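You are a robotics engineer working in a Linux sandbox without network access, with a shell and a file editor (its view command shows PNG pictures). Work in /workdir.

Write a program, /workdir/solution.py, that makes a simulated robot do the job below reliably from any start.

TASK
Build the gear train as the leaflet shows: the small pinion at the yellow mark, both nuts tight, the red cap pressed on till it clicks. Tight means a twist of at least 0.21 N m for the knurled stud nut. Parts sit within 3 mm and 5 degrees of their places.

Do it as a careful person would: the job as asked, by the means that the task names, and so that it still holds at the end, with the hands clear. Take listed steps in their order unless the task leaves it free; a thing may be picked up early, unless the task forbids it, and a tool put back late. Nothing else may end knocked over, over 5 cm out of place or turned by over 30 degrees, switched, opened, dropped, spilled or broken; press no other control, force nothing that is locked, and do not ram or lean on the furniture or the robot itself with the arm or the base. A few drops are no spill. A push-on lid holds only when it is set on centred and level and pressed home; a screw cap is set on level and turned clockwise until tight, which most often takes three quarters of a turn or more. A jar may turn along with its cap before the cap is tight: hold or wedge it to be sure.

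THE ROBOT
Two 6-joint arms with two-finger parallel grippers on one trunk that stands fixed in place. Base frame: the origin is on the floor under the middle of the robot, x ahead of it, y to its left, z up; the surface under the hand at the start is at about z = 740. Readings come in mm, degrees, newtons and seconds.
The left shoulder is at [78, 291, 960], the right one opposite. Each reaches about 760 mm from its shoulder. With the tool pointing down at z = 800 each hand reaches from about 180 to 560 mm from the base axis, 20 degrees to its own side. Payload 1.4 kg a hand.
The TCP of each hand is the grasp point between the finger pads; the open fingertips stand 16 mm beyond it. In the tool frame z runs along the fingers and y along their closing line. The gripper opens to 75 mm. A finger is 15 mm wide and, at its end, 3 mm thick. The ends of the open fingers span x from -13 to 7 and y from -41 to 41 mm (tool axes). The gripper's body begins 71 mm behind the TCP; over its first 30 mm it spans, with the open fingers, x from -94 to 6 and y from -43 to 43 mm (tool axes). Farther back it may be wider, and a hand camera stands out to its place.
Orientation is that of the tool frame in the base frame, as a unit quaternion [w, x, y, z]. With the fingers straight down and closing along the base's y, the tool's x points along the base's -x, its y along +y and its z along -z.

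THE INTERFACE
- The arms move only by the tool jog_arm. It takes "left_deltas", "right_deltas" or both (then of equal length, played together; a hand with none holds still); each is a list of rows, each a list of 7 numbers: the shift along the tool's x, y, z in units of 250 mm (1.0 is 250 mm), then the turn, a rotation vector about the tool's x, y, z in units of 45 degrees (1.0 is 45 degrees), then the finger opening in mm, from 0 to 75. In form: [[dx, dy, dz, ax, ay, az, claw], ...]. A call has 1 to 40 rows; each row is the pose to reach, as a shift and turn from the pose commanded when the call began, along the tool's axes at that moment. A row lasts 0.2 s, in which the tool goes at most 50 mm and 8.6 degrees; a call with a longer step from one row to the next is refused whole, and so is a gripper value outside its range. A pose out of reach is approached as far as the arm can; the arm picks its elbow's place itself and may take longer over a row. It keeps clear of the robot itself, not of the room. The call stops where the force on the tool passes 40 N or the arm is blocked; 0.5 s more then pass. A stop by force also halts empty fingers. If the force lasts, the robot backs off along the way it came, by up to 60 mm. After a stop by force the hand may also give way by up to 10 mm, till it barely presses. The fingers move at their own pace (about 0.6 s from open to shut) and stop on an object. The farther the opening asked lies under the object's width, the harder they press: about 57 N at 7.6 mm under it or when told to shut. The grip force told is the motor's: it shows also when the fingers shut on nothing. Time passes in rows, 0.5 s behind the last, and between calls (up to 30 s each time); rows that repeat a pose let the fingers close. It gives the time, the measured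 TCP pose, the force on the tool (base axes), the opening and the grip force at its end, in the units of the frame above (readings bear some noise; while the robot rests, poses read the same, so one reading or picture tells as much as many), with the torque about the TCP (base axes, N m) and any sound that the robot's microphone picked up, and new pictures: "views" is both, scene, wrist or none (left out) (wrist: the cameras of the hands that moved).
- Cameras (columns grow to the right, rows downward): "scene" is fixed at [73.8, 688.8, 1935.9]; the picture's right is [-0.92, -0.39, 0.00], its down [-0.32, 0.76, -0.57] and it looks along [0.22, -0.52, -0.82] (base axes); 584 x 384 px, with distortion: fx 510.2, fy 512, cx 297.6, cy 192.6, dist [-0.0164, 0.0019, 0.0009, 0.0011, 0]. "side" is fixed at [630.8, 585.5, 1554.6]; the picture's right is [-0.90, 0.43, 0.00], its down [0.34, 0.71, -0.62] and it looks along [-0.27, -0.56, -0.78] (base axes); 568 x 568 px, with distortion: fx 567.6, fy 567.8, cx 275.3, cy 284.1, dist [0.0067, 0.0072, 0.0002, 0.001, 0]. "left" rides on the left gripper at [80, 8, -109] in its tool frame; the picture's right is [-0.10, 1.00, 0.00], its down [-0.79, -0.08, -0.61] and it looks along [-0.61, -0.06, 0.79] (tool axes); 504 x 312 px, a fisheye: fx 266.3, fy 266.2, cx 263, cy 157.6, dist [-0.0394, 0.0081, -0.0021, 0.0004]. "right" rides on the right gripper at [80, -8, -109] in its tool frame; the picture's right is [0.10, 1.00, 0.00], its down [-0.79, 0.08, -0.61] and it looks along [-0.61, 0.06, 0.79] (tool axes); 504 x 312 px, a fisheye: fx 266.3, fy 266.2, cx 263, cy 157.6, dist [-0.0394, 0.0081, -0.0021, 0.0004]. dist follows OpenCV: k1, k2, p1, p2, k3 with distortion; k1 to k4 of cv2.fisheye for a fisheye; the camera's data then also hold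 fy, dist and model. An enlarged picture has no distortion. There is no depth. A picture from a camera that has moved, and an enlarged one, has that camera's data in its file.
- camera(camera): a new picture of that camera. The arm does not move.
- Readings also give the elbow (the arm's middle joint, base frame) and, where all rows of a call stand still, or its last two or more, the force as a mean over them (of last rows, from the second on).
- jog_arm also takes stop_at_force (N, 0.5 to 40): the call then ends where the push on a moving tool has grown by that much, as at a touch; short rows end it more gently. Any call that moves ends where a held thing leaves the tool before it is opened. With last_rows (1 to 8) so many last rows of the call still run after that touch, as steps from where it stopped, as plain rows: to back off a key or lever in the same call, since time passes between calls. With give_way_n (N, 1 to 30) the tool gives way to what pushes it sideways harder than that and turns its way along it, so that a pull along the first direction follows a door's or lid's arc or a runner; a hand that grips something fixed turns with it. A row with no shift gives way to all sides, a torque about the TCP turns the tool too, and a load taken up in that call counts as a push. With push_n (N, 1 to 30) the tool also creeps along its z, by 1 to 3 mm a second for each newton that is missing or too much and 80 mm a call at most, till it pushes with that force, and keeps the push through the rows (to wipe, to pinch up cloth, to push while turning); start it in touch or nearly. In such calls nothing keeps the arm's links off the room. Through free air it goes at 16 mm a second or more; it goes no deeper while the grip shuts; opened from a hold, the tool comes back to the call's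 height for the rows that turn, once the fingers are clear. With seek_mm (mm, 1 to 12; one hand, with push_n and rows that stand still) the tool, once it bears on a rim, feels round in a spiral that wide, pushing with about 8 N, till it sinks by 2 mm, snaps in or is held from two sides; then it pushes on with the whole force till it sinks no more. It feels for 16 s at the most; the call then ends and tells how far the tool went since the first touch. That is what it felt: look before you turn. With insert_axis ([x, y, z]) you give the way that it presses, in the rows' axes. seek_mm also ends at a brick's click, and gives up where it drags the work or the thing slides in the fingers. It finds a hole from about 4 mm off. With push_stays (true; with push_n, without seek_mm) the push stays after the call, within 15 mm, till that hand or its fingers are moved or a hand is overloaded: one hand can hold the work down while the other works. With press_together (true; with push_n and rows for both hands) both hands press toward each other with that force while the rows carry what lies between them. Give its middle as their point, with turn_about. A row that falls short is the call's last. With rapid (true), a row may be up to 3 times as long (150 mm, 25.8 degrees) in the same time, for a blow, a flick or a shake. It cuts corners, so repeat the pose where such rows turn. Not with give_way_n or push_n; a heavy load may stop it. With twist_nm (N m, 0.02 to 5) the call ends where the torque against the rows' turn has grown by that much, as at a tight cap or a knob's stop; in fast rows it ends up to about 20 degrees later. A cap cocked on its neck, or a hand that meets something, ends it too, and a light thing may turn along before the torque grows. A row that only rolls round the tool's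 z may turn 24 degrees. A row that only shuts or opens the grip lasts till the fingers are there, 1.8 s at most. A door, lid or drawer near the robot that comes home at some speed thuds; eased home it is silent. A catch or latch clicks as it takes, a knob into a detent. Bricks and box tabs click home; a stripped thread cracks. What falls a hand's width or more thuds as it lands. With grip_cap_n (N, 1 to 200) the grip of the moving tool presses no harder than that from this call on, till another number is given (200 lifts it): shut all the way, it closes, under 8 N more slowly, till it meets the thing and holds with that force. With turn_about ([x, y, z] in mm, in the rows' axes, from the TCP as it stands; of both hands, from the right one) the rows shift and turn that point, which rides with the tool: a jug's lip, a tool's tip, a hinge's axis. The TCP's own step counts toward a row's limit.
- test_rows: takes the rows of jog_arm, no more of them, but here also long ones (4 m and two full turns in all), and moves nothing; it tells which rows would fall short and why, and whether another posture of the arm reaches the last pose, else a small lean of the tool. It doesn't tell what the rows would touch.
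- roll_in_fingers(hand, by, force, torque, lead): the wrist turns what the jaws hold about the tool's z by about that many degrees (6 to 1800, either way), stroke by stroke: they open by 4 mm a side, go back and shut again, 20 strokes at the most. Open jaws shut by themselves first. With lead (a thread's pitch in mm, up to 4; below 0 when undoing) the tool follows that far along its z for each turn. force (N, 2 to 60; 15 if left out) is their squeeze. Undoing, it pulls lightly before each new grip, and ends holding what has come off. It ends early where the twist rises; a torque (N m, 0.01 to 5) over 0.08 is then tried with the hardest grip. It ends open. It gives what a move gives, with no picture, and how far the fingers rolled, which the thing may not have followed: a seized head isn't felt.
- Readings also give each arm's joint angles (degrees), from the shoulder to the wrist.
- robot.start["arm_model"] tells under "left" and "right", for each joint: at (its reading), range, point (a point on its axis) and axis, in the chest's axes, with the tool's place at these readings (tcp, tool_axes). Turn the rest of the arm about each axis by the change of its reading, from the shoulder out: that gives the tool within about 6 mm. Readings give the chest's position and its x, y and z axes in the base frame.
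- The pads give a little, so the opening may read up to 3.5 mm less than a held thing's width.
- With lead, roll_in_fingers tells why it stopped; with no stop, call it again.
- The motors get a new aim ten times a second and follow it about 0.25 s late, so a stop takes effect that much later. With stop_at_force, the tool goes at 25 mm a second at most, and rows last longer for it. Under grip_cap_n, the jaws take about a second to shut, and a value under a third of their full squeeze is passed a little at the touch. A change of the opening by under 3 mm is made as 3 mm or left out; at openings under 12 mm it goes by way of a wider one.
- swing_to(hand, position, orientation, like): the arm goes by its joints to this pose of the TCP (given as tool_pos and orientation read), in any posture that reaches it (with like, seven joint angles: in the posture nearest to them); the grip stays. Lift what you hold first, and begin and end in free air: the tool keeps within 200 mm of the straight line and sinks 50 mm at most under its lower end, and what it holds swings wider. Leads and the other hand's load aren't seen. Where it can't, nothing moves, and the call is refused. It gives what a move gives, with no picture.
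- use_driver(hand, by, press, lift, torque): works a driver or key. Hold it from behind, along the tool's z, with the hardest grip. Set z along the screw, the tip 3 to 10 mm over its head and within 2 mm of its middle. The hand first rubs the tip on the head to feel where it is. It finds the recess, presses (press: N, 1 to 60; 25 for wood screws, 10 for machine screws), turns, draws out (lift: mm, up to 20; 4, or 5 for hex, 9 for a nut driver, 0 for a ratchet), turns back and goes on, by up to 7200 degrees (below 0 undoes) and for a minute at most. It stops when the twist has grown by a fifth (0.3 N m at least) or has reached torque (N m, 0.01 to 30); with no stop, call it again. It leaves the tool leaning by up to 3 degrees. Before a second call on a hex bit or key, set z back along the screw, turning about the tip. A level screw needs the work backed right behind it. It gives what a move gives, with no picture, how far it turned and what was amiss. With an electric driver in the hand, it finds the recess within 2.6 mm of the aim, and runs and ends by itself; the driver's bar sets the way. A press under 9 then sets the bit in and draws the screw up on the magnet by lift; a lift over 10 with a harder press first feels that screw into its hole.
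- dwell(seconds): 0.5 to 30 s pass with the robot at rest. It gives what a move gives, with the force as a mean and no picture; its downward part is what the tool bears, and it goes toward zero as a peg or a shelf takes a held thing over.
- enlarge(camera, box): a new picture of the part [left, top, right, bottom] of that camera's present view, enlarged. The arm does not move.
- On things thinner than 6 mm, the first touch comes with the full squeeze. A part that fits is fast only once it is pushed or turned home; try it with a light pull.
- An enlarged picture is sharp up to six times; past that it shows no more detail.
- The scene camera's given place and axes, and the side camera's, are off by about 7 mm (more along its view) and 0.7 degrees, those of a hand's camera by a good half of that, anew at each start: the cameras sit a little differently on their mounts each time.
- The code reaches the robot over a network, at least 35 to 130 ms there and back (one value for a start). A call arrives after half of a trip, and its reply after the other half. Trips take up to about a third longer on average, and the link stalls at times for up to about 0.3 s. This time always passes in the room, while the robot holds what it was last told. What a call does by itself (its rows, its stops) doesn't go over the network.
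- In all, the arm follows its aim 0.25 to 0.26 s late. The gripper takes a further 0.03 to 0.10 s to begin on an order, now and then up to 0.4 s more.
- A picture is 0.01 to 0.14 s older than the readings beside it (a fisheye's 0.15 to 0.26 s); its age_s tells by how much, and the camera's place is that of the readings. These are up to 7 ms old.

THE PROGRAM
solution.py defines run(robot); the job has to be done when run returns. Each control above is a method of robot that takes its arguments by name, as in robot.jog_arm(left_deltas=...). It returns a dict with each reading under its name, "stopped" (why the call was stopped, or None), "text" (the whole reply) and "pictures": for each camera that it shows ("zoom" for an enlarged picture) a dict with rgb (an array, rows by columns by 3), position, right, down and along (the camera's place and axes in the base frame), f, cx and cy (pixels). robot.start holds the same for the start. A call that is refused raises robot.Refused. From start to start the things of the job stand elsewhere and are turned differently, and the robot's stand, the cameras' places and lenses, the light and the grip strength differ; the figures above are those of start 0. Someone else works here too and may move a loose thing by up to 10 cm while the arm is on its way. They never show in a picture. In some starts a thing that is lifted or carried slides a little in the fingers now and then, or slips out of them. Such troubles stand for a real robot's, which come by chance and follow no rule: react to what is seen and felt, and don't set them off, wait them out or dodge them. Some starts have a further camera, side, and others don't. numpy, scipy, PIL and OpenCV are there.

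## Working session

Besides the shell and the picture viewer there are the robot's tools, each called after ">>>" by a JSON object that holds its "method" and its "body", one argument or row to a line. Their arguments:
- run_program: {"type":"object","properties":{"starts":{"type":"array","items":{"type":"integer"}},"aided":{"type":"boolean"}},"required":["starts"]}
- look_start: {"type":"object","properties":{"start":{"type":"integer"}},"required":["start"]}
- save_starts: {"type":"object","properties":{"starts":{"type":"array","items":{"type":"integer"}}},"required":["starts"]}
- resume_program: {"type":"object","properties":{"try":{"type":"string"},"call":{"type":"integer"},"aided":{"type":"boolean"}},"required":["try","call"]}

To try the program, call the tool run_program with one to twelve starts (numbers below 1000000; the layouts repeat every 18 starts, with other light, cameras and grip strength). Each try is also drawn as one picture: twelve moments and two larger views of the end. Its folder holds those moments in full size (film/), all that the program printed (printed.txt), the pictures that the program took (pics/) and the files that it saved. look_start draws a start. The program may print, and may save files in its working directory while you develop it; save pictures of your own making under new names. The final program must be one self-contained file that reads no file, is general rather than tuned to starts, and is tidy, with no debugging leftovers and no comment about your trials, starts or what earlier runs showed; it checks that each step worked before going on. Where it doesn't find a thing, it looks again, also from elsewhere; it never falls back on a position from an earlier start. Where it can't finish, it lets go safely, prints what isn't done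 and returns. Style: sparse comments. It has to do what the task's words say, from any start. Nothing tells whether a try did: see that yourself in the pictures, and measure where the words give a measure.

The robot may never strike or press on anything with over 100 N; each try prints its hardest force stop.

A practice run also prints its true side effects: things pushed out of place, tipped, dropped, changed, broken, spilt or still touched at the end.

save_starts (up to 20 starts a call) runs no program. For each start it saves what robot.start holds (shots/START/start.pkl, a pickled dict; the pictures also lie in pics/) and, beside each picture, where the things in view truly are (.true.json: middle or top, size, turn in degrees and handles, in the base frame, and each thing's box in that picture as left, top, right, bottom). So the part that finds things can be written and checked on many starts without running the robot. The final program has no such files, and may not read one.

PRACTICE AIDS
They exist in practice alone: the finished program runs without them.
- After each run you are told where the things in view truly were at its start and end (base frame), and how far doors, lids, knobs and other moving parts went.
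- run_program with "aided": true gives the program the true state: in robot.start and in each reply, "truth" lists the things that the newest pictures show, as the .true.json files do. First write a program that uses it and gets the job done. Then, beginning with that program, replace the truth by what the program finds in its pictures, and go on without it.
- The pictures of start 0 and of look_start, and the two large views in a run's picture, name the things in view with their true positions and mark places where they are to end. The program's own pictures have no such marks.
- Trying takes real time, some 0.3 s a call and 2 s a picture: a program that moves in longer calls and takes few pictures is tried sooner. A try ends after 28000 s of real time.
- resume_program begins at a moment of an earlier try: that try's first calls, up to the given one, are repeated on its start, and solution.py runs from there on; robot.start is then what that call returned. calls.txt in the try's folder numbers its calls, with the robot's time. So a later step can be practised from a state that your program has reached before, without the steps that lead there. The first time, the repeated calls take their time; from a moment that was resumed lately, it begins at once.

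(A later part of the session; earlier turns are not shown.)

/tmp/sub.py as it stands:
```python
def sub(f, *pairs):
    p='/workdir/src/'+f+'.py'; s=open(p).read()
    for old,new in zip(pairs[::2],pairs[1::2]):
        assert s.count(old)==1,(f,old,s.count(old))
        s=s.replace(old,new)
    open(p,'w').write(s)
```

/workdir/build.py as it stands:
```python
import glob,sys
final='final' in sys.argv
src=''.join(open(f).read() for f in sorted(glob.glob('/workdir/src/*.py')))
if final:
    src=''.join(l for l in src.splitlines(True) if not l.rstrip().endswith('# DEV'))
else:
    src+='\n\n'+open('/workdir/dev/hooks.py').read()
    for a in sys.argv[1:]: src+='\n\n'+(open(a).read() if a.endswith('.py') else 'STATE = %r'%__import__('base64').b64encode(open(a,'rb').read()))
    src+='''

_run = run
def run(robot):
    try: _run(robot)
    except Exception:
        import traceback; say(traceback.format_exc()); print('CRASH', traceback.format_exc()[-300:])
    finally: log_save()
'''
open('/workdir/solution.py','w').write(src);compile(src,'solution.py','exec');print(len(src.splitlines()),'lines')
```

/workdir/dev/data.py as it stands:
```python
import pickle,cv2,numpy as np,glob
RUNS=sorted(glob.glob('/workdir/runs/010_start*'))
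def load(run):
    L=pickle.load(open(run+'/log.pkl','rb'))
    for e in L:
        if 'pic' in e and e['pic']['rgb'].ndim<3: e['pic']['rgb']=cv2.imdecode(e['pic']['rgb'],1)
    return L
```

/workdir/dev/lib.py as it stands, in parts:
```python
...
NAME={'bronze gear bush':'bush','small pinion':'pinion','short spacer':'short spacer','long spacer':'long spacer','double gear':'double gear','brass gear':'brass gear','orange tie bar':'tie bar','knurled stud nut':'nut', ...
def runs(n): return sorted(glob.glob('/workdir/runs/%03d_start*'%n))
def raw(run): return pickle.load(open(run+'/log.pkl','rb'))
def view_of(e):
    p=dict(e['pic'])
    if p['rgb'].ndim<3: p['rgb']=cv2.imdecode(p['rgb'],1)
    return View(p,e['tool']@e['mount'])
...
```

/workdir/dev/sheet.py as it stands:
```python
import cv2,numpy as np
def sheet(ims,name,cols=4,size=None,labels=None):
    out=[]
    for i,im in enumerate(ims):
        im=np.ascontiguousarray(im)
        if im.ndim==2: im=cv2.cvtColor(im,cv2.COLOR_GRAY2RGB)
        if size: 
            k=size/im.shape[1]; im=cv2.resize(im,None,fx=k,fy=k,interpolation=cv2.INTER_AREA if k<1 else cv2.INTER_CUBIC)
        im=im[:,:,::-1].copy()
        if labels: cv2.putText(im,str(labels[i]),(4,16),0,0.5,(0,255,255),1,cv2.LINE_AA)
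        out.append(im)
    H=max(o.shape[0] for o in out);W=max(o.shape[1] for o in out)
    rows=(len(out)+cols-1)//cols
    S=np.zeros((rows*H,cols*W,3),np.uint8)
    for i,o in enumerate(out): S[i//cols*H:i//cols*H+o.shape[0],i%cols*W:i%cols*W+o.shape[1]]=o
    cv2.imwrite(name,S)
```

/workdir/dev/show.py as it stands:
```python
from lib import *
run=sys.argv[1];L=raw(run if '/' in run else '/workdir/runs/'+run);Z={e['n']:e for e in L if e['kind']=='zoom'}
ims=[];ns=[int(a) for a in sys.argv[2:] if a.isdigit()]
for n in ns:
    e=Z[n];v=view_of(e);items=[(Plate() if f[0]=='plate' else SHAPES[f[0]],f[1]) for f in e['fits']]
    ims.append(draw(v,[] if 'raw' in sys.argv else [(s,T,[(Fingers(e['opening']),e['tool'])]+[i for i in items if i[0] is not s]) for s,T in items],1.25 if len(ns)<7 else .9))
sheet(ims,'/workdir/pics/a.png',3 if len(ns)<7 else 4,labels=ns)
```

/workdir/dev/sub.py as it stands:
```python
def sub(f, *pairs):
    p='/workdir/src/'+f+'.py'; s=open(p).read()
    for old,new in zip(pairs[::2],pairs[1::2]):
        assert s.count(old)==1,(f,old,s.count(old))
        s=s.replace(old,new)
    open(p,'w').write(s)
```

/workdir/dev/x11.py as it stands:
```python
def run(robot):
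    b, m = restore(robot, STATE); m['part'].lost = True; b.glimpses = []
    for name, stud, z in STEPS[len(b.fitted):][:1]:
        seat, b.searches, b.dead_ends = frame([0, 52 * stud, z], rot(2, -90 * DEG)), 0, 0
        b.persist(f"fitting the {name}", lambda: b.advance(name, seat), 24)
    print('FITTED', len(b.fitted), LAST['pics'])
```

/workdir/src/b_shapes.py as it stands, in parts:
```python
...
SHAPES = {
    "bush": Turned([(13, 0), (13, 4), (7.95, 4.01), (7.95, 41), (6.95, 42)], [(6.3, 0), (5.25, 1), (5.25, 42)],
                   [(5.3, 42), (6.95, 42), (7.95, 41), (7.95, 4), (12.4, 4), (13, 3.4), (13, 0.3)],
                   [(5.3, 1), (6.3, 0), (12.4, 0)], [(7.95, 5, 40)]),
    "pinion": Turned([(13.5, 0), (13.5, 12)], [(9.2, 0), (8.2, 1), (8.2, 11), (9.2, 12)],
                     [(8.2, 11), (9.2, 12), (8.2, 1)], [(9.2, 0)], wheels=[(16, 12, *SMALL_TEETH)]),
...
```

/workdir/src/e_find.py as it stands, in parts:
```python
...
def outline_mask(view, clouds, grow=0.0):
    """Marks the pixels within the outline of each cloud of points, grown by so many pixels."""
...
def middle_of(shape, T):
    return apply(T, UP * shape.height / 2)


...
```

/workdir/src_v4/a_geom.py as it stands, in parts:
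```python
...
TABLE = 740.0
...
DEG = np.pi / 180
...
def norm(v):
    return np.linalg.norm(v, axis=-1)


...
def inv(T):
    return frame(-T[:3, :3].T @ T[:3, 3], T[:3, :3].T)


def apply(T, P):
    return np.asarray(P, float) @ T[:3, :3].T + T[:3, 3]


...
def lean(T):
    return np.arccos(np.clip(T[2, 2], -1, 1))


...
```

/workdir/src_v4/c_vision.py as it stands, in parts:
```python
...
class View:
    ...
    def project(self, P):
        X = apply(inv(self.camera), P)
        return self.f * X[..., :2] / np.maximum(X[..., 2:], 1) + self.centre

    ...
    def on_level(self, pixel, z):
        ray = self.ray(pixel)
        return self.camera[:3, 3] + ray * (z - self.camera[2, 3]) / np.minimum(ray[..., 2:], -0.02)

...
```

```bash
cd /workdir; cut -c1-200 runs/037_start11/trace.txt | grep -v "   at\|held\|plate " | head -70
```

```text
 1132 c479 p183 SEATED tie bar 0.07 0.34 [-0.49 -0.13  8.15] [0.44 0.63] 0.22 [-0.11 -0.11  0.04]
 1144 c483 p185 SEATED tie bar 0.05 0.30 [-0.45  0.12 24.18] [-0.19 -0.56] -0.20 [-0.08  0.03 -0.04]
 1161 c488 p187   examine tie bar 0.72 [409.34 -77.83 756.32] 89.40
 1161 c489 p188   examine tie bar 0.76 [698.23 -44.45 776.99] 28.46
 1161 c490 p189   examine tie bar 0.20 [540.53 152.07 776.  ] 24.14
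 1161 c491 p190   examine tie bar 0.54 [ 568.85 -219.57  770.8 ] 39.30
 1161 c492 p191   examine tie bar 0.45 [ 476.91 -233.35  745.05] 0.08
 1161 c493 p192   examine tie bar 0.38 [555.56 397.4  744.89] 0.07
 1200 c495 p193   examine tie bar 1.12 [413.71 -96.61 755.02] 89.63
 1200 c495 p193 STAGE tie bar 15.56 right 32.00 [335.96 -63.87 764.12] 89.63 125.00
 1212 c497 p194 tumbled tie bar 1.19 [1.53 0.07 2.14] 89.10
 1212 c497 p194 SETBACK the tie bar lies otherwise than planned for
 1214 c498 p194 STAGE tie bar 17.39 left 32.00 [325.81 -53.35 763.53] 89.10 125.00
 1230 c501 p195 tumbled tie bar 1.05 [-3.03 -4.25 -2.03] 93.23
 1230 c501 p195 SETBACK the tie bar lies otherwise than planned for
 1232 c502 p195 STAGE tie bar 15.78 right 32.00 [331.78 -66.26 764.53] 93.23 125.00
 1247 c505 p196 tumbled tie bar 1.13 [2.95 2.82 0.65] 88.11
 1247 c505 p196 SETBACK the tie bar lies otherwise than planned for
 1249 c506 p196 STAGE tie bar 16.93 right 32.00 [335.61 -63.67 764.4 ] 88.11 55.00
 1262 c509 p197 tumbled tie bar 1.13 [-11.    53.58   0.6 ] 86.71
 1262 c509 p197 SETBACK the tie bar lies otherwise than planned for
 1264 c510 p197 STAGE tie bar 17.10 left 32.00 [328.4  -52.57 763.75] 86.71 125.00
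 1279 c513 p198 tumbled tie bar 1.05 [  8.89 -58.74  -1.15] 93.01
 1279 c513 p198 SETBACK the tie bar lies otherwise than planned for
 1281 c514 p198 STAGE tie bar 18.30 right 32.00 [335.58 -63.41 764.51] 93.01 125.00
 1296 c517 p199 tumbled tie bar 1.16 [1.5  4.5  2.34] 92.63
 1296 c517 p199 SETBACK the tie bar lies otherwise than planned for
 1298 c518 p199 STAGE tie bar 20.43 left 32.00 [325.78 -53.93 763.91] 92.63 125.03
 1313 c521 p200 tumbled tie bar 1.04 [-3.73  4.76 -3.92] 93.03
 1319 c523 p200 at grasp [ 1.06  0.68 -0.29] [-0.3 -0.2  0. ]
 1321 c524 p200 gripped 9.90 46.90 [1.79 0.16 1.26]
 1347 c534 p202   examine tie bar 1.15 [340.6  -48.15 745.47] 4.33
 1359 c536 p203   examine tie bar 1.22 [340.78 -48.28 745.92] 0.21
 1359 c536 p203 PLAN tie bar 11.61 left 50.00 [-59.27  41.08 102.54  15.57 -30.13 -56.83] [-33.07  59.3   52.35  45.13  28.19  50.56]
 1376 c539 p204 loose tie bar 0.25 0.98 [-1.36 -3.2   1.81] 2.73 [0.42 0.07 0.03]
 1381 c541 p204 at grasp [1.02 1.27 0.62] [0.1 0.6 0.7]
 1383 c542 p204 gripped 27.70 45.10 [1.94 1.2  0.68]
 1392 c546 p206 off [-2.86 -0.18 -4.64] [0.81 0.73] -0.17 miss [ 3.47 -0.43  2.32] [ 0.26  0.86 -0.03 -0.21  0.57  0.29]
 1396 c549 p208 off [0.46 1.77 4.34] [-0.25 -0.51] 0.28 miss [-3.07  1.72 -3.36] [ 0.24  1.1  -0.06 -0.06  0.6   0.42]
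 1400 c552 p210 off [ 0.27 -0.33 -1.77] [-0.01  0.12] -0.15 miss [ 1.07 -0.5   1.53] [ 0.24  1.05 -0.17  0.02  0.53  0.36]
 1404 c554 p210 checkpoint 554
 1409 c559 p212 SEATED tie bar 0.25 0.96 [ 0.2   0.29 -0.2 ] [-0.04  0.08] -0.16 [ 0.22  0.13 -0.1 ]
```

```bash
cd /workdir/dev && cat > e8.py <<'E'
from sub import sub
sub('j_hands','''        period = {"tie bar": 360, "pinion": 22.5, "double gear": 22.5}.get(part.name, 1e-6) * DEG
''','''        period = {"tie bar": 180 if part.fallen else 360, "pinion": 22.5, "double gear": 22.5}.get(part.name, 1e-6)
''','''[:, 0]), period)) @ inv(before)''','''[:, 0]), period * DEG)) @ inv(before)''')
E
python e8.py; cd ..; python build.py dev/x11.py runs/036_start9/state_108.pkl
```

```text
2191 lines
```

>>> {"method": "resume_program", "body": {
  "try": "036_start9",
  "call": 108
}}

```text
start 9: the program ran to its end; ended at 360 s after 35 calls; force stops 0; side effects: none; picture: runs/038_start9/film.png
truly, at the start (base frame, mm): bronze gear bush middle [474.0, 134.0, 761.0], turned -131.0 degrees; bronze gear bush middle [282.0, 176.0, 761.0], turned 96.0 degrees; bronze gear bush middle [213.0, -20.0, 761.0], turned -157.0 degrees; small pinion middle [307.0, 66.0, 746.0], turned 16.0 degrees; short spacer middle [307.0, 130.0, 746.0], turned -16.0 degrees; long spacer middle [440.0, -98.0, 752.0], turned 43.0 degrees; double gear middle [234.0, -193.0, 758.0], turned -96.0 degrees; brass gear middle [338.0, -401.0, 752.0], turned -162.0 degrees; orange tie bar middle [475.0, -392.0, 745.0], turned 152.0 degrees; knurled stud nut middle [470.0, 43.0, 749.0], turned -14.0 degrees; knurled stud nut middle [483.0, 308.0, 749.0], turned -171.0 degrees; red dust cap middle [452.0, -160.0, 748.0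], turned 125.0 degrees; green gear quadrant middle [355.0, -100.0, 784.0], turned -90.0 degrees
truly, at the end (base frame, mm): bronze gear bush middle [355.0, -48.0, 783.0], turned -159.0 degrees; bronze gear bush middle [327.0, 63.0, 759.0], turned 78.0 degrees; bronze gear bush middle [355.0, -100.0, 783.0], turned -108.0 degrees; small pinion middle [306.0, 66.0, 746.0], turned 17.0 degrees; short spacer middle [307.0, 130.0, 746.0], turned -16.0 degrees; long spacer middle [440.0, -98.0, 752.0], turned 43.0 degrees; double gear middle [234.0, -193.0, 758.0], turned -96.0 degrees; brass gear middle [338.0, -401.0, 752.0], turned -162.0 degrees; orange tie bar middle [475.0, -392.0, 745.0], turned 152.0 degrees; knurled stud nut middle [470.0, 43.0, 749.0], turned -14.0 degrees; knurled stud nut middle [483.0, 308.0, 749.0], turned -171.0 degrees; red dust cap middle [452.0, -160.0, 748.0], turned 125.0 degrees; green gear quadrant middle [355.0, -100.0, 784.0], turned -90.0 degrees; leaflet middle [677.0, -159.0, 873.0], turned -84.0 degrees
fitting the bush: the bush lies otherwise than planned for
fitting the bush: the bush lies otherwise than planned for
FITTED 2 56
```

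```bash
cd /workdir && cut -c1-200 runs/038_start9/trace.txt | grep -v "   at\|held\|plate " | head -30; cd dev; python show.py 038_start9 46 47 48 49 50
```

```text
  283 c112 p46   examine bush 1.02 [318.3   61.8  758.55] 69.81
  288 c114 p47   examine bush 0.95 [318.17  62.99 757.28] 69.83
  288 c114 p47 PLAN bush 10.57 right 38.00 [ 45.49  27.68 126.39  24.18 -44.06 -89.69] [ 35.81  12.34 151.35 -31.13   1.75   2.09]
  306 c118 p48 loose bush 0.21 0.47 [-12.9   10.86  -1.71] -1.71 [ 1.67  0.04 -0.19]
  306 c118 p48 SETBACK the bush lies otherwise than planned for
  308 c119 p48 PLAN bush 16.93 left 38.00 [-52.88  36.27 109.44  44.89  38.12 107.05] [-47.75  38.95 100.35   7.    25.21  33.09]
  327 c123 p49 loose bush 0.18 0.77 [ 13.01 -10.86   3.07] 1.36 [ 1.79 -0.11  0.2 ]
  327 c123 p49 SETBACK the bush lies otherwise than planned for
  329 c124 p49 PLAN bush 11.00 left 38.00 [-51.91  29.51 120.24  22.84  39.23  79.07] [-47.75  38.95 100.35   7.    25.21  33.09]
  333 c126 p50 loose bush 0.20 0.86 [-2.18 -2.2  -0.94] 0.43 [1.13 0.   0.05]
  339 c128 p50 at grasp [ 0.16  1.02 -0.71] [0.5 0.6 0.6]
  341 c129 p50 gripped 15.00 38.80 [0.83 0.47 0.52]
  347 c133 p52 off [-0.44 -1.88  2.23] [0.41 0.3 ] 0.21 miss [-2.61 -0.11 -0.92] [ 0.35  0.71  0.36 -0.3   0.57  0.38]
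  350 c136 p54 off [ 0.7  -0.23 -0.49] [ 0.09 -0.11] 0.15 miss [0.18 0.55 0.37] [ 0.33  0.61  0.51 -0.4   0.57  0.42]
  355 c138 p54 checkpoint 138
  360 c143 p56 SEATED bush 0.20 0.86 [-0.27  0.23 -0.2 ] [0.1  0.03] -0.00 [0.01 0.22 0.11]
```

View /workdir/pics/a.png

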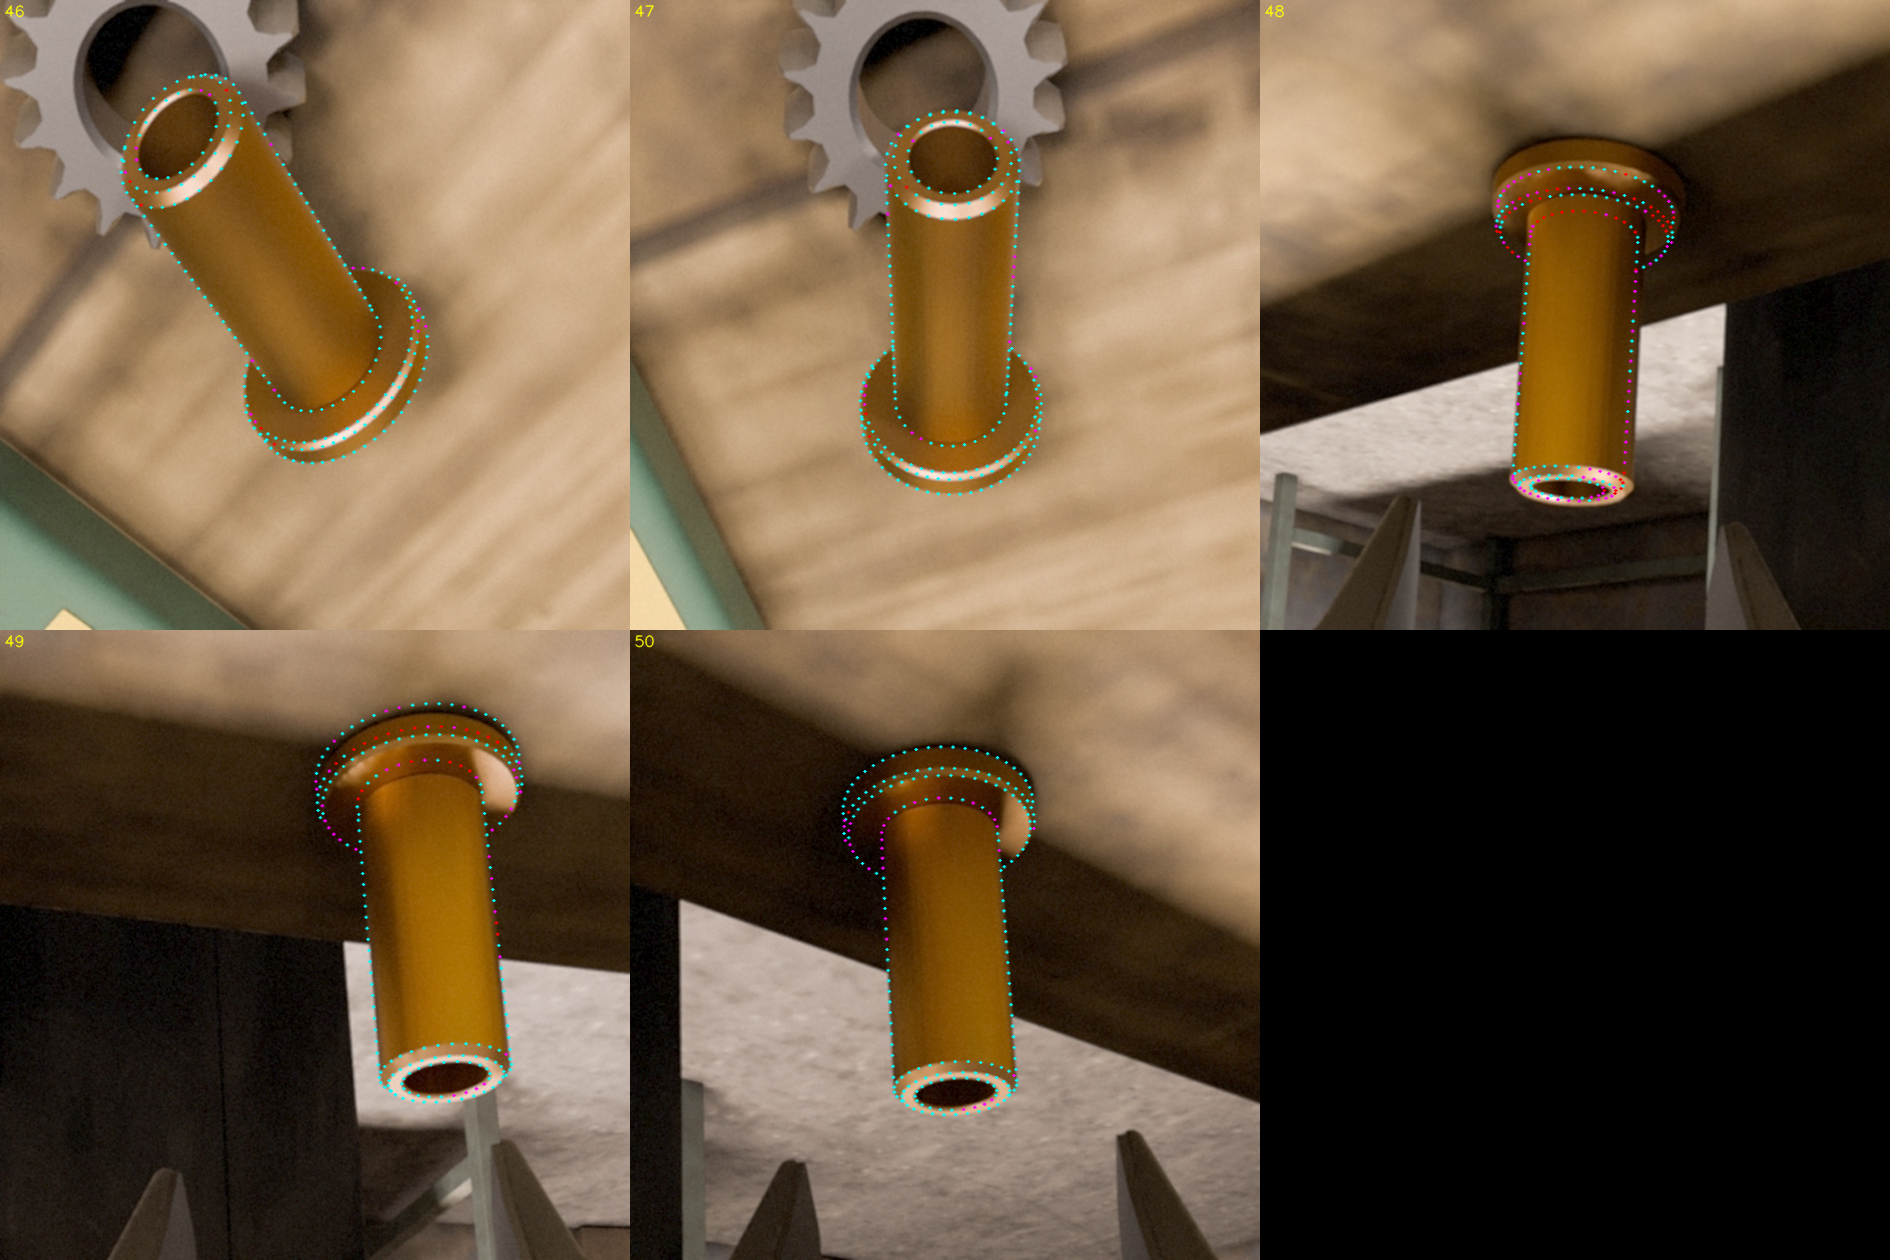

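```bash
cd /workdir && sed 's/\[:1\]/[:2]/' dev/x11.py > dev/x12.py && python build.py dev/x12.py runs/036_start9/state_108.pkl
```

```text
2191 lines
```

>>> {"method": "resume_program", "body": {
  "try": "036_start9",
  "call": 108
}}

```text
start 9: the program ran to its end; ended at 483 s after 84 calls; force stops 0; side effects: none; picture: runs/039_start9/film.png
truly, at the start (base frame, mm): bronze gear bush middle [474.0, 134.0, 761.0], turned -131.0 degrees; bronze gear bush middle [282.0, 176.0, 761.0], turned 96.0 degrees; bronze gear bush middle [213.0, -20.0, 761.0], turned -157.0 degrees; small pinion middle [307.0, 66.0, 746.0], turned 16.0 degrees; short spacer middle [307.0, 130.0, 746.0], turned -16.0 degrees; long spacer middle [440.0, -98.0, 752.0], turned 43.0 degrees; double gear middle [234.0, -193.0, 758.0], turned -96.0 degrees; brass gear middle [338.0, -401.0, 752.0], turned -162.0 degrees; orange tie bar middle [475.0, -392.0, 745.0], turned 152.0 degrees; knurled stud nut middle [470.0, 43.0, 749.0], turned -14.0 degrees; knurled stud nut middle [483.0, 308.0, 749.0], turned -171.0 degrees; red dust cap middle [452.0, -160.0, 748.0], turned 125.0 degrees; green gear quadrant middle [355.0, -100.0, 784.0], turned -90.0 degrees
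truly, at the end (base frame, mm): bronze gear bush middle [355.0, -48.0, 783.0], turned -159.0 degrees; bronze gear bush middle [355.0, -152.0, 783.0], turned -43.0 degrees; bronze gear bush middle [355.0, -100.0, 783.0], turned -102.0 degrees; small pinion middle [306.0, 66.0, 746.0], turned 17.0 degrees; short spacer middle [307.0, 130.0, 746.0], turned -16.0 degrees; long spacer middle [440.0, -98.0, 752.0], turned 43.0 degrees; double gear middle [234.0, -193.0, 758.0], turned -96.0 degrees; brass gear middle [338.0, -401.0, 752.0], turned -162.0 degrees; orange tie bar middle [475.0, -392.0, 745.0], turned 152.0 degrees; knurled stud nut middle [470.0, 43.0, 749.0], turned -14.0 degrees; knurled stud nut middle [483.0, 308.0, 749.0], turned -171.0 degrees; red dust cap middle [452.0, -160.0, 748.0], turned 125.0 degrees; green gear quadrant middle [355.0, -100.0, 784.0], turned -90.0 degrees; leaflet middle [677.0, -159.0, 873.0], turned -84.0 degrees
fitting the bush: the bush is not where it was seen
FITTED 3 73
```

```bash
cd /workdir && python build.py dev/x11.py runs/036_start14/state_481.pkl
```

```text
2191 lines
```

>>> {"method": "resume_program", "body": {
  "try": "036_start14",
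  "call": 481
}}

```text
start 14: the program ran to its end; ended at 1901 s after 316 calls; force stops 0; side effects: none; picture: runs/040_start14/film.png
truly, at the start (base frame, mm): bronze gear bush middle [541.0, 38.0, 761.0], turned 110.0 degrees; bronze gear bush middle [344.0, 462.0, 761.0], turned 111.0 degrees; bronze gear bush middle [502.0, 287.0, 761.0], turned -73.0 degrees; small pinion middle [442.0, 402.0, 746.0], turned -97.0 degrees; short spacer middle [537.0, 374.0, 746.0], turned -24.0 degrees; long spacer middle [503.0, 170.0, 752.0], turned 45.0 degrees; double gear middle [422.0, -105.0, 758.0], turned -118.0 degrees; brass gear middle [366.0, -227.0, 752.0], turned -180.0 degrees; orange tie bar middle [540.0, -251.0, 745.0], turned -113.0 degrees; knurled stud nut middle [423.0, 280.0, 749.0], turned 136.0 degrees; knurled stud nut middle [345.0, 334.0, 749.0], turned -48.0 degrees; red dust cap middle [579.0, -41.0, 748.0], turned -150.0 degrees; green gear quadrant middle [405.0, 100.0, 784.0], turned -90.0 degrees
truly, at the end (base frame, mm): bronze gear bush middle [405.0, 100.0, 783.0], turned 102.0 degrees; bronze gear bush middle [405.0, 48.0, 783.0], turned -178.0 degrees; bronze gear bush middle [405.0, 152.0, 783.0], turned -103.0 degrees; small pinion middle [405.0, 152.0, 772.0], turned -65.0 degrees; short spacer middle [405.0, 48.0, 772.0], turned -101.0 degrees; long spacer middle [405.0, 152.0, 790.0], turned -30.0 degrees; double gear middle [405.0, 100.0, 784.0], turned -134.0 degrees; brass gear middle [405.0, 48.0, 791.0], turned -145.0 degrees; orange tie bar middle [405.0, 100.0, 809.0], turned -90.0 degrees; knurled stud nut middle [237.0, 504.0, 754.0], turned 110.0 degrees; knurled stud nut middle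 [405.0, 152.0, 823.0], turned -99.0 degrees; red dust cap middle [579.0, -41.0, 748.0], turned -150.0 degrees; green gear quadrant middle [405.0, 100.0, 784.0], turned -90.0 degrees; leaflet middle [726.0, 94.0, 873.0], turned -88.0 degrees
fitting the nut: the nut is not where it was seen
fitting the nut: there is no way to take the nut
fitting the nut: there is no way to take the nut
fitting the nut: the nut is not where it was seen
fitting the nut: the nut is not where it was seen
FITTED 10 312
```

```bash
cd /workdir; grep -v "   at\|held\|plate \|stroke\|return" runs/040_start14/trace.txt | awk '!/examine/ || $6>0.66' | cut -c1-160 | head -70; cd dev; python - <<'E'
from lib import *
L=raw('/workdir/runs/040_start14')
for e in L:
    if e['kind']=='zoom' and e['fits'] and e['fits'][0][2].get('what')=='wide':
        v=view_of(e);print(e['n'],v.on_level(v.size/2,TABLE).round(),v.project(np.array([235,500,754.])).round(),end=' | ')
E
```

```text
 1139 c484 p179 SEATED nut 0.05 0.12 [-0.77  0.35  2.56] [-0.8  0.5] 0.01 [-0.03  0.35 -0.35]
 1150 c488 p181 SEATED nut 0.02 0.28 [ 0.2   0.12 -2.92] [0.37 0.23] -0.00 [-0.15 -0.28  0.15]
 1214 c524 p209   examine nut 0.67 [396.77 164.79 803.17] 125.17
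 1276 c554 p231   examine nut 0.74 [420.83  93.06 831.29] 97.89
 1276 c554 p231 STAGE nut 13.73 left 50.00 [420.59 277.07 763.65] 97.89 19.89
 1289 c556 p232 tumbled nut 0.30 [  2.04   6.32 -11.78] 88.77
 1289 c556 p232 SETBACK the nut is not where it was seen
 1295 c560 p234 SEATED nut 0.05 0.14 [ 0.48 -0.39  6.4 ] [ 0.43 -0.44] 0.00 [ 0.1   0.36 -0.43]
 1307 c564 p236 SEATED nut 0.01 0.24 [-0.64 -0.85 -3.81] [-0.84 -0.34] -0.00 [-0.13 -0.18  0.1 ]
 1332 c581 p250   examine nut 0.75 [439.47  40.56 775.85] 90.00
 1354 c585 p253   examine nut 0.77 [436.1   46.1  775.92] 90.03
 1354 c585 p253 checkpoint 585
 1354 c585 p253 SETBACK there is no way to take the nut
 1385 c599 p264   examine nut 0.67 [459.19  -9.67 753.88] 89.99
 1407 c608 p271   examine nut 0.75 [437.81  47.99 779.85] 100.52
 1407 c608 p271 checkpoint 608
 1407 c608 p271 SETBACK there is no way to take the nut
 1414 c611 p273   examine nut 0.82 [437.36  39.88 786.01] 97.81
 1422 c613 p274   examine nut 0.73 [459.3   -0.22 757.77] 91.05
 1422 c617 p278   examine nut 0.86 [453.78 121.81 775.89] 90.01
 1436 c620 p280   examine nut 0.71 [461.16 140.13 753.9 ] 90.17
 1454 c624 p282   examine nut 0.67 [450.93  35.57 801.61] 82.71
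 1461 c626 p283   examine nut 0.73 [448.32  37.63 805.53] 86.00
 1461 c626 p283 STAGE nut 73.16 right 50.00 [ 389.71 -149.89  765.56] 86.00 90.00
 1478 c629 p284 tumbled nut 0.45 [-4.37 -9.67  3.92] 79.14
 1478 c629 p284 SETBACK the nut is not where it was seen
 1491 c635 p287   examine nut 0.88 [432.    30.91 832.91] 100.75
 1491 c636 p288   examine nut 0.84 [433.63  34.82 814.45] 95.76
 1512 c642 p293   examine nut 0.79 [436.71  41.69 817.42] 91.27
 1512 c642 p293 STAGE nut 14.25 right 50.00 [364.26 -96.08 762.94] 91.27 13.27
 1532 c645 p294 tumbled nut 0.43 [-2.54 -8.77 -4.09] 97.27
 1532 c645 p294 SETBACK the nut is not where it was seen
 1550 c651 p296   examine nut 0.70 [459.62   0.38 760.3 ] 91.51
 1550 c652 p297   examine nut 0.80 [459.8   19.68 822.28] 88.55
 1550 c655 p300   examine nut 0.78 [453.61  78.67 776.02] 90.00
 1566 c659 p303   examine nut 0.80 [455.43  35.8  754.  ] 89.89
 1566 c659 p303 PLAN nut 2.83 left 50.00 [  5.56  19.93 137.06   8.01  -3.73  -2.15] [-24.52  25.19 106.56  33.1   -2.29   2.43]
 1576 c661 p304 loose nut 0.24 0.82 [ 2.41  0.08 -0.24] -0.24 [-0.01 -0.17  0.31]
 1582 c663 p304 at grasp [ 0.28  0.49 -0.32] [0.  0.4 0.2]
 1584 c664 p304 gripped 26.90 40.00 [0.83 0.35 0.44]
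 1590 c668 p306 off [ 0.51 -0.56 -0.09] [-0.12  0.09] 0.09 miss [-0.43 -0.62  0.35] [ 0.34 -0.13  0.15 -0.05  0.67  0.51]
 1593 c671 p308 off [ 0.54 -0.65  1.46] [-0.05  0.06] -0.26 miss [-0.71 -0.92 -1.23] [ 0.42 -0.12  0.31 -0.23  0.67  0.47]
 1597 c674 p310 off [ 0.77  0.15 -0.14] [-0.24  0.04] 0.23 miss [-0.87  0.25  0.16] [ 0.37 -0.14  0.35 -0.17  0.64  0.59]
 1599 c675 p310 checkpoint 675
 1888 c787 p310   reply left stopped in row 6 (left hand): the torque grew by the amount asked; the commanded pose is now the measured one ['stopped in row 6 (l
 1896 c792 p310   reply left stopped in row 8 (left hand): the torque grew by the amount asked; the commanded pose is now the measured one ['stopped in row 8 (l
 1901 c797 p312 SEATED nut 0.23 0.86 [-0.35 -0.16  0.38] [-0.35 -0.18] 0.00 [ 0.22 -0.16  0.26]
182 [407. 150. 740.] [ 2623. -3551.] | 190 [407. 156. 740.] [1033.   15.] | 198 [432.  96. 740.] [  73337. -134982.] | 206 [432. 299. 740.] [ 889. -597.] | 215 [265.  94. 740.] [ 4299. -6177.] | 223 [599.  96. 740.] [  68206. -110091.] | 237 [436.  89. 740.] [  73442. -129635.] | 245 [437.  93. 740.] [1465. -272.] | 254 [435.  47. 740.] [2166. -673.] | 262 [433.  51. 740.] [778. 420.] | 272 [453.  53. 740.] [764. 409.] | 285 [445.  43. 740.] [786. 414.] | 295 [451.  47. 740.] [780. 414.] | 
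```

```bash
cd /workdir/dev; python show.py 040_start14 231 250 253 271 273 278 283 287 288 293 297 303
```

```text
(no output)
```

View /workdir/pics/a.png

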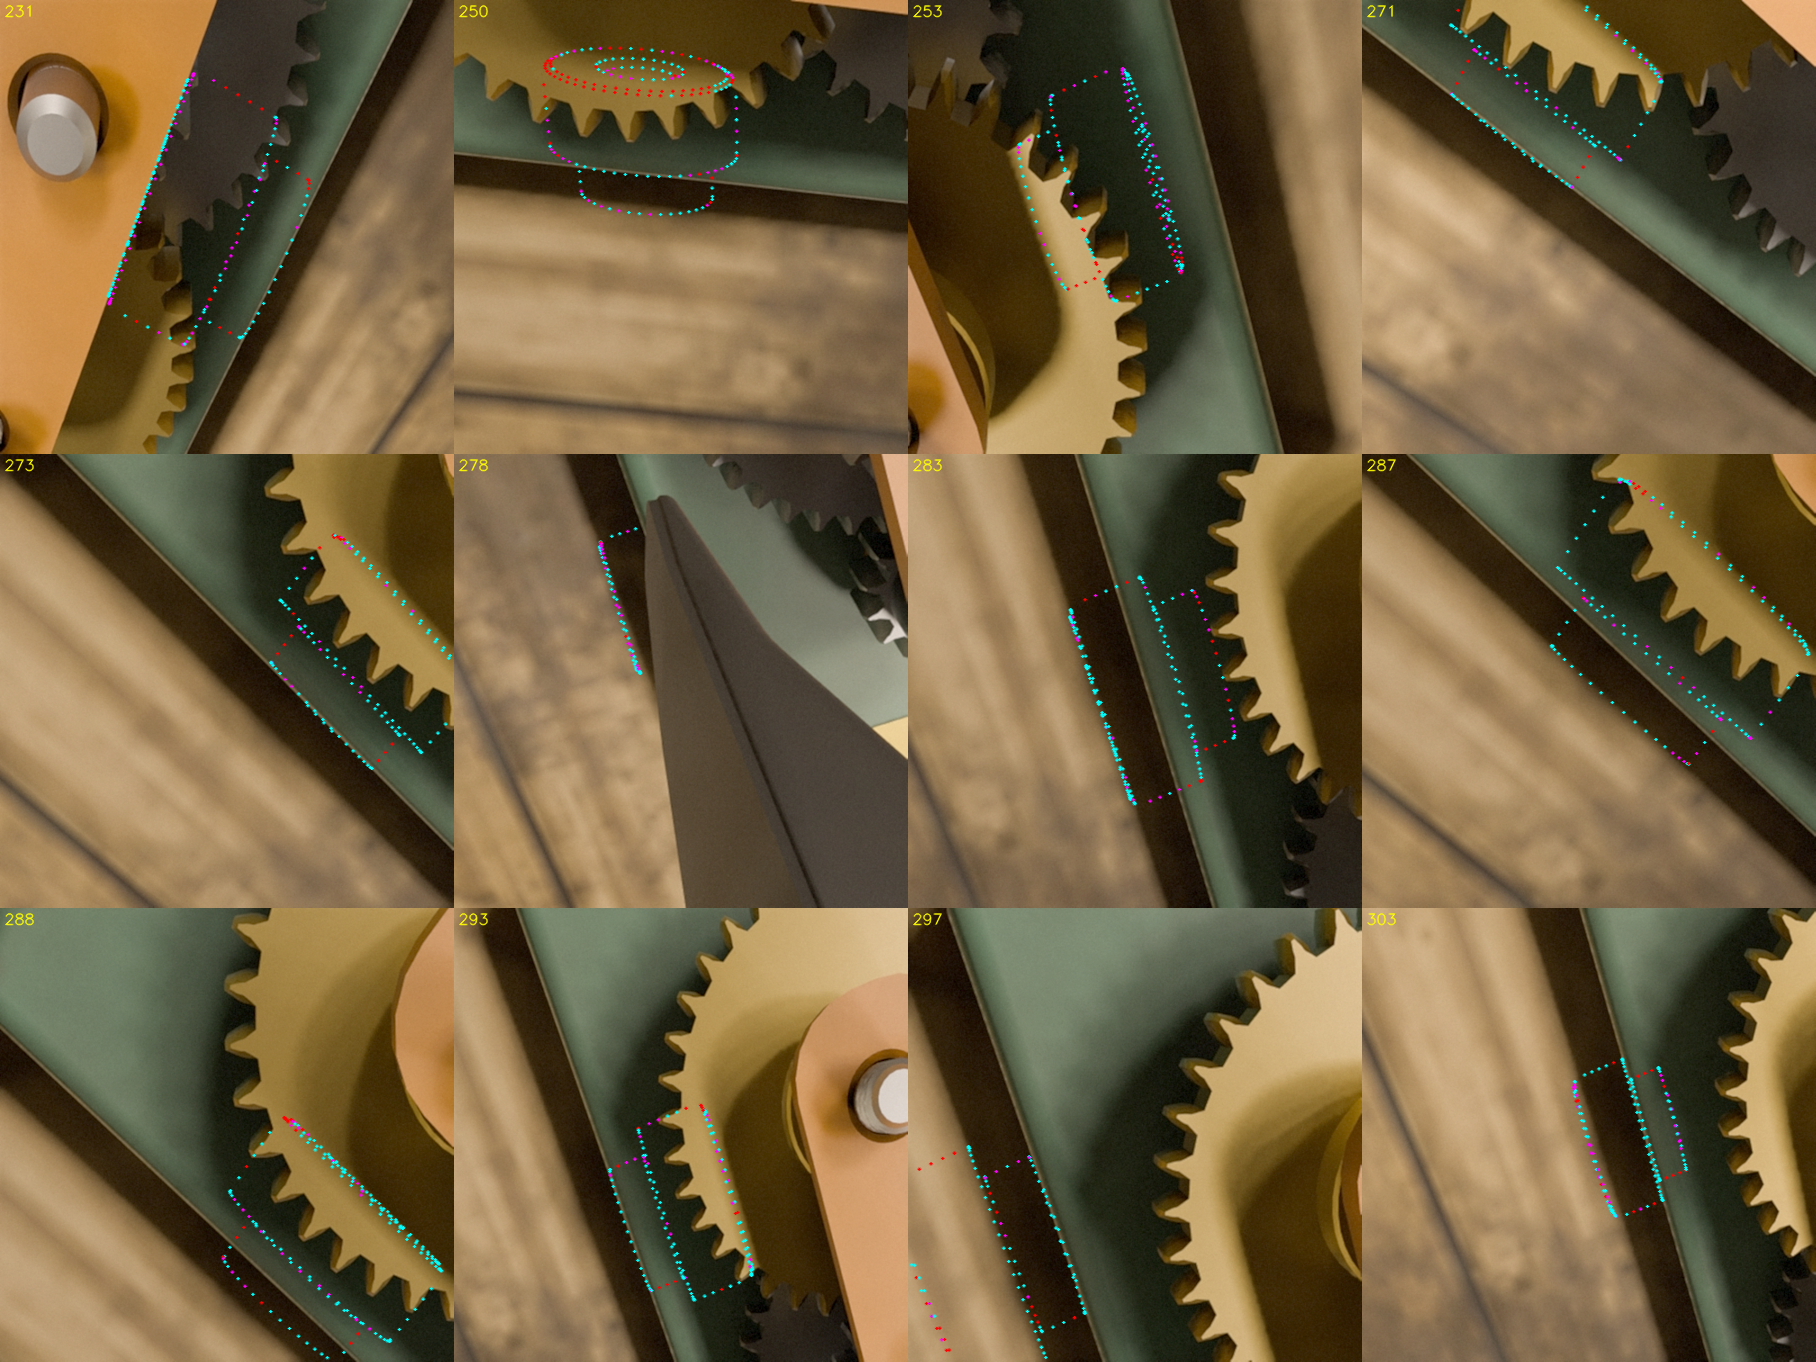

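```bash
cd /workdir/dev && cat > t67.py <<'E'
from t64 import *
def job2(run):
    out=[];L=raw(run)
    C=np.r_[[t['centre'] for t in L[0]['truth'] if 'quad' in t['name']][0][:2],0] if L[0]['kind']=='start' and L[0].get('truth') else None
    for e in L:
        if e['kind']!='zoom': continue
        for name,T,m in e['fits']:
            if m.get('what')=='lost' and m['merit']>0.58 and 'scene' in m:
                sh=SHAPES[name]
                if C is None:
                    if '040' not in run: continue
                    err=999
                else:
                    G=lambda t:np.array(t['centre'])-C+np.r_[m['scene']['plate'][:2,3],0]
                    err=min([norm(G(t)-middle_of(sh,T)) for t in e['truth'] or [] if NAME.get(t['name'])==name] or [999])
                v=view_of(e);c=np.log(v.light)@[[0,1,0],[1,-1,-1],[0,0,1]];w=outline_mask(v,[apply(T,sh.skin)])
                if w.any(): out.append((run[-14:],e['n'],name,m['merit'],err,np.median(c[w],0)-np.median(c,(0,1)),np.percentile(c[w],25,axis=0)-np.median(c,(0,1)),lean(T)/DEG))
    return out
if __name__=='__main__':
    with Pool(2) as p: R=[l for o in p.imap(job2,[r for n in (24,25,26,27,33,35,36,40) for r in runs(n)]) for l in o]
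    pickle.dump(R,open('t67.pkl','wb'))
    for name in sorted({r[2] for r in R}):
        T=[r for r in R if r[2]==name and r[4]<11];F=[r for r in R if r[2]==name and r[4]>=20 and r[3]>(0.68 if name=='nut' else 0.78)]
        if not T: continue
        C=np.array([r[5] for r in T]);print(name,len(T),C.min(0),C.max(0))
        for r in F: print('     F',r[0],r[1],'%.2f e%.0f'%(r[3],r[4]),r[5])
    print('true nuts');
    for r in R:
        if r[2]=='nut' and r[4]<11: print('%.2f'%r[3],r[5],int(r[7]),end=' | ')
E
OMP_NUM_THREADS=1 python t67.py
```

```text
brass gear 16 [-0.02 -0.05 -0.37] [0.22 0.03 0.04]
bush 138 [-0.81  0.04 -0.74] [ 0.04  0.56 -0.  ]
     F uns/033_start7 55 0.79 e92 [-0.45 -0.16  0.29]
     F ns/035_start11 82 0.87 e42 [ 0.09 -0.01  0.  ]
     F ns/035_start11 85 0.81 e50 [-0.32 -0.    0.  ]
     F uns/035_start3 134 0.90 e81 [ 0.13  0.01 -0.03]
     F uns/036_start9 67 0.88 e72 [-0.93 -0.1   0.19]
     F uns/036_start9 76 0.79 e101 [-0.13 -0.02  0.03]
     F uns/036_start9 91 0.83 e161 [-0.24 -0.02  0.07]
cap 13 [-0.85  0.83 -0.46] [-0.29  1.13  0.04]
double gear 21 [-0.32 -0.15  0.07] [0.4  0.   0.23]
long spacer 19 [-1.36 -0.16  0.13] [-0.84  0.11  0.3 ]
nut 51 [-0.28 -0.19  0.06] [ 0.39 -0.02  0.36]
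     F uns/033_start0 218 0.75 e118 [-0.95 -0.1   0.01]
     F ns/035_start13 215 0.79 e185 [-0.99  0.05  0.08]
     F ns/040_start14 231 0.74 e999 [-0.73 -0.15  0.13]
     F ns/040_start14 250 0.75 e999 [-0.44  0.02 -0.08]
     F ns/040_start14 253 0.77 e999 [-0.31 -0.28  0.07]
     F ns/040_start14 271 0.75 e999 [-0.23 -0.3  -0.01]
     F ns/040_start14 273 0.82 e999 [-0.57 -0.28  0.05]
     F ns/040_start14 274 0.73 e999 [-1.22  0.05 -0.07]
     F ns/040_start14 278 0.86 e999 [-0.56 -0.01  0.02]
     F ns/040_start14 280 0.71 e999 [-1.05  0.04 -0.04]
     F ns/040_start14 283 0.73 e999 [-0.91 -0.28  0.06]
     F ns/040_start14 287 0.88 e999 [-0.63 -0.02  0.05]
     F ns/040_start14 288 0.84 e999 [-0.53 -0.02  0.06]
     F ns/040_start14 293 0.79 e999 [-0.69 -0.31  0.06]
     F ns/040_start14 296 0.70 e999 [-1.23  0.05 -0.06]
     F ns/040_start14 297 0.80 e999 [ 0.36  0.05 -0.04]
     F ns/040_start14 300 0.78 e999 [-0.56  0.01 -0.01]
     F ns/040_start14 303 0.80 e999 [-0.99  0.02  0.04]
pinion 27 [-0.51 -0.15  0.05] [-0.03  0.17  0.29]
short spacer 20 [-1.18 -0.15 -0.06] [-0.56  0.2   0.31]
     F ns/035_start11 124 0.87 e235 [-1.2  -0.13  0.24]
     F ns/035_start11 193 0.93 e150 [-0.98 -0.12  0.21]
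     F ns/035_start11 194 0.92 e150 [-0.96 -0.12  0.22]
     F ns/035_start11 195 0.90 e150 [-0.93 -0.13  0.24]
     F ns/036_start11 104 0.79 e231 [-1.17 -0.12  0.24]
     F ns/036_start11 107 0.78 e211 [-1.37 -0.03  0.09]
tie bar 17 [ 0.    0.04 -1.31] [0.39 0.27 0.1 ]
     F ns/033_start16 151 0.85 e267 [ 0.82 -0.2   0.36]
     F ns/033_start16 160 0.92 e296 [ 0.81 -0.2   0.36]
     F ns/036_start11 188 0.82 e302 [ 0.81 -0.19  0.32]
     F ns/036_start11 220 0.82 e581 [-0.35  0.02 -0.  ]
true nuts
0.90 [-0.1  -0.09  0.21] 55 | 0.91 [-0.16 -0.06  0.15] 55 | 0.98 [-0.06 -0.04  0.16] 179 | 1.00 [ 0.02 -0.02  0.18] 179 | 1.09 [ 0.17 -0.17  0.29] 0 | 1.09 [ 0.12 -0.15  0.25] 0 | 1.08 [ 0.06 -0.15  0.31] 0 | 1.05 [-0.01 -0.14  0.29] 0 | 0.81 [-0.02 -0.14  0.29] 176 | 0.87 [-0.07 -0.15  0.26] 179 | 1.04 [ 0.05 -0.14  0.25] 89 | 0.86 [ 0.01 -0.13  0.24] 89 | 1.08 [ 0.33 -0.18  0.3 ] 0 | 1.06 [ 0.28 -0.17  0.28] 0 | 1.02 [-0.03 -0.16  0.32] 0 | 1.03 [-0.06 -0.15  0.3 ] 0 | 1.04 [ 0.12 -0.16  0.34] 0 | 1.04 [ 0.01 -0.16  0.31] 0 | 1.02 [ 0.07 -0.18  0.35] 0 | 1.02 [ 0.27 -0.19  0.36] 0 | 0.90 [ 0.35 -0.17  0.29] 175 | 0.89 [ 0.36 -0.17  0.29] 175 | 0.92 [ 0.39 -0.18  0.31] 179 | 0.93 [-0.07 -0.12  0.25] 89 | 0.97 [-0.06 -0.12  0.24] 89 | 1.06 [ 0.09 -0.15  0.29] 0 | 1.09 [ 0.13 -0.16  0.29] 0 | 0.85 [ 0.38 -0.16  0.25] 179 | 0.86 [ 0.38 -0.16  0.25] 179 | 0.90 [ 0.33 -0.16  0.25] 179 | 0.94 [-0.19 -0.04  0.08] 56 | 0.92 [-0.21 -0.03  0.06] 56 | 0.82 [-0.28 -0.09  0.15] 90 | 0.82 [-0.24 -0.09  0.15] 89 | 1.01 [ 0.18 -0.15  0.22] 0 | 1.05 [ 0.21 -0.15  0.21] 0 | 1.03 [ 0.06 -0.15  0.26] 179 | 1.04 [ 0.07 -0.15  0.25] 179 | 0.83 [-0.1  -0.11  0.21] 89 | 0.77 [-0.1  -0.11  0.2 ] 90 | 0.97 [ 0.07 -0.14  0.24] 0 | 0.96 [ 0.08 -0.14  0.24] 0 | 0.94 [ 0.07 -0.14  0.23] 0 | 0.83 [ 0.03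 -0.18  0.34] 179 | 0.83 [ 0.02 -0.18  0.34] 179 | 0.92 [ 0.03 -0.18  0.34] 179 | 0.84 [ 0.01 -0.13  0.25] 90 | 0.77 [ 0.   -0.13  0.24] 89 | 0.98 [ 0.08 -0.14  0.24] 2 | 0.98 [ 0.08 -0.14  0.23] 0 | 0.95 [ 0.07 -0.14  0.23] 0 | 
```

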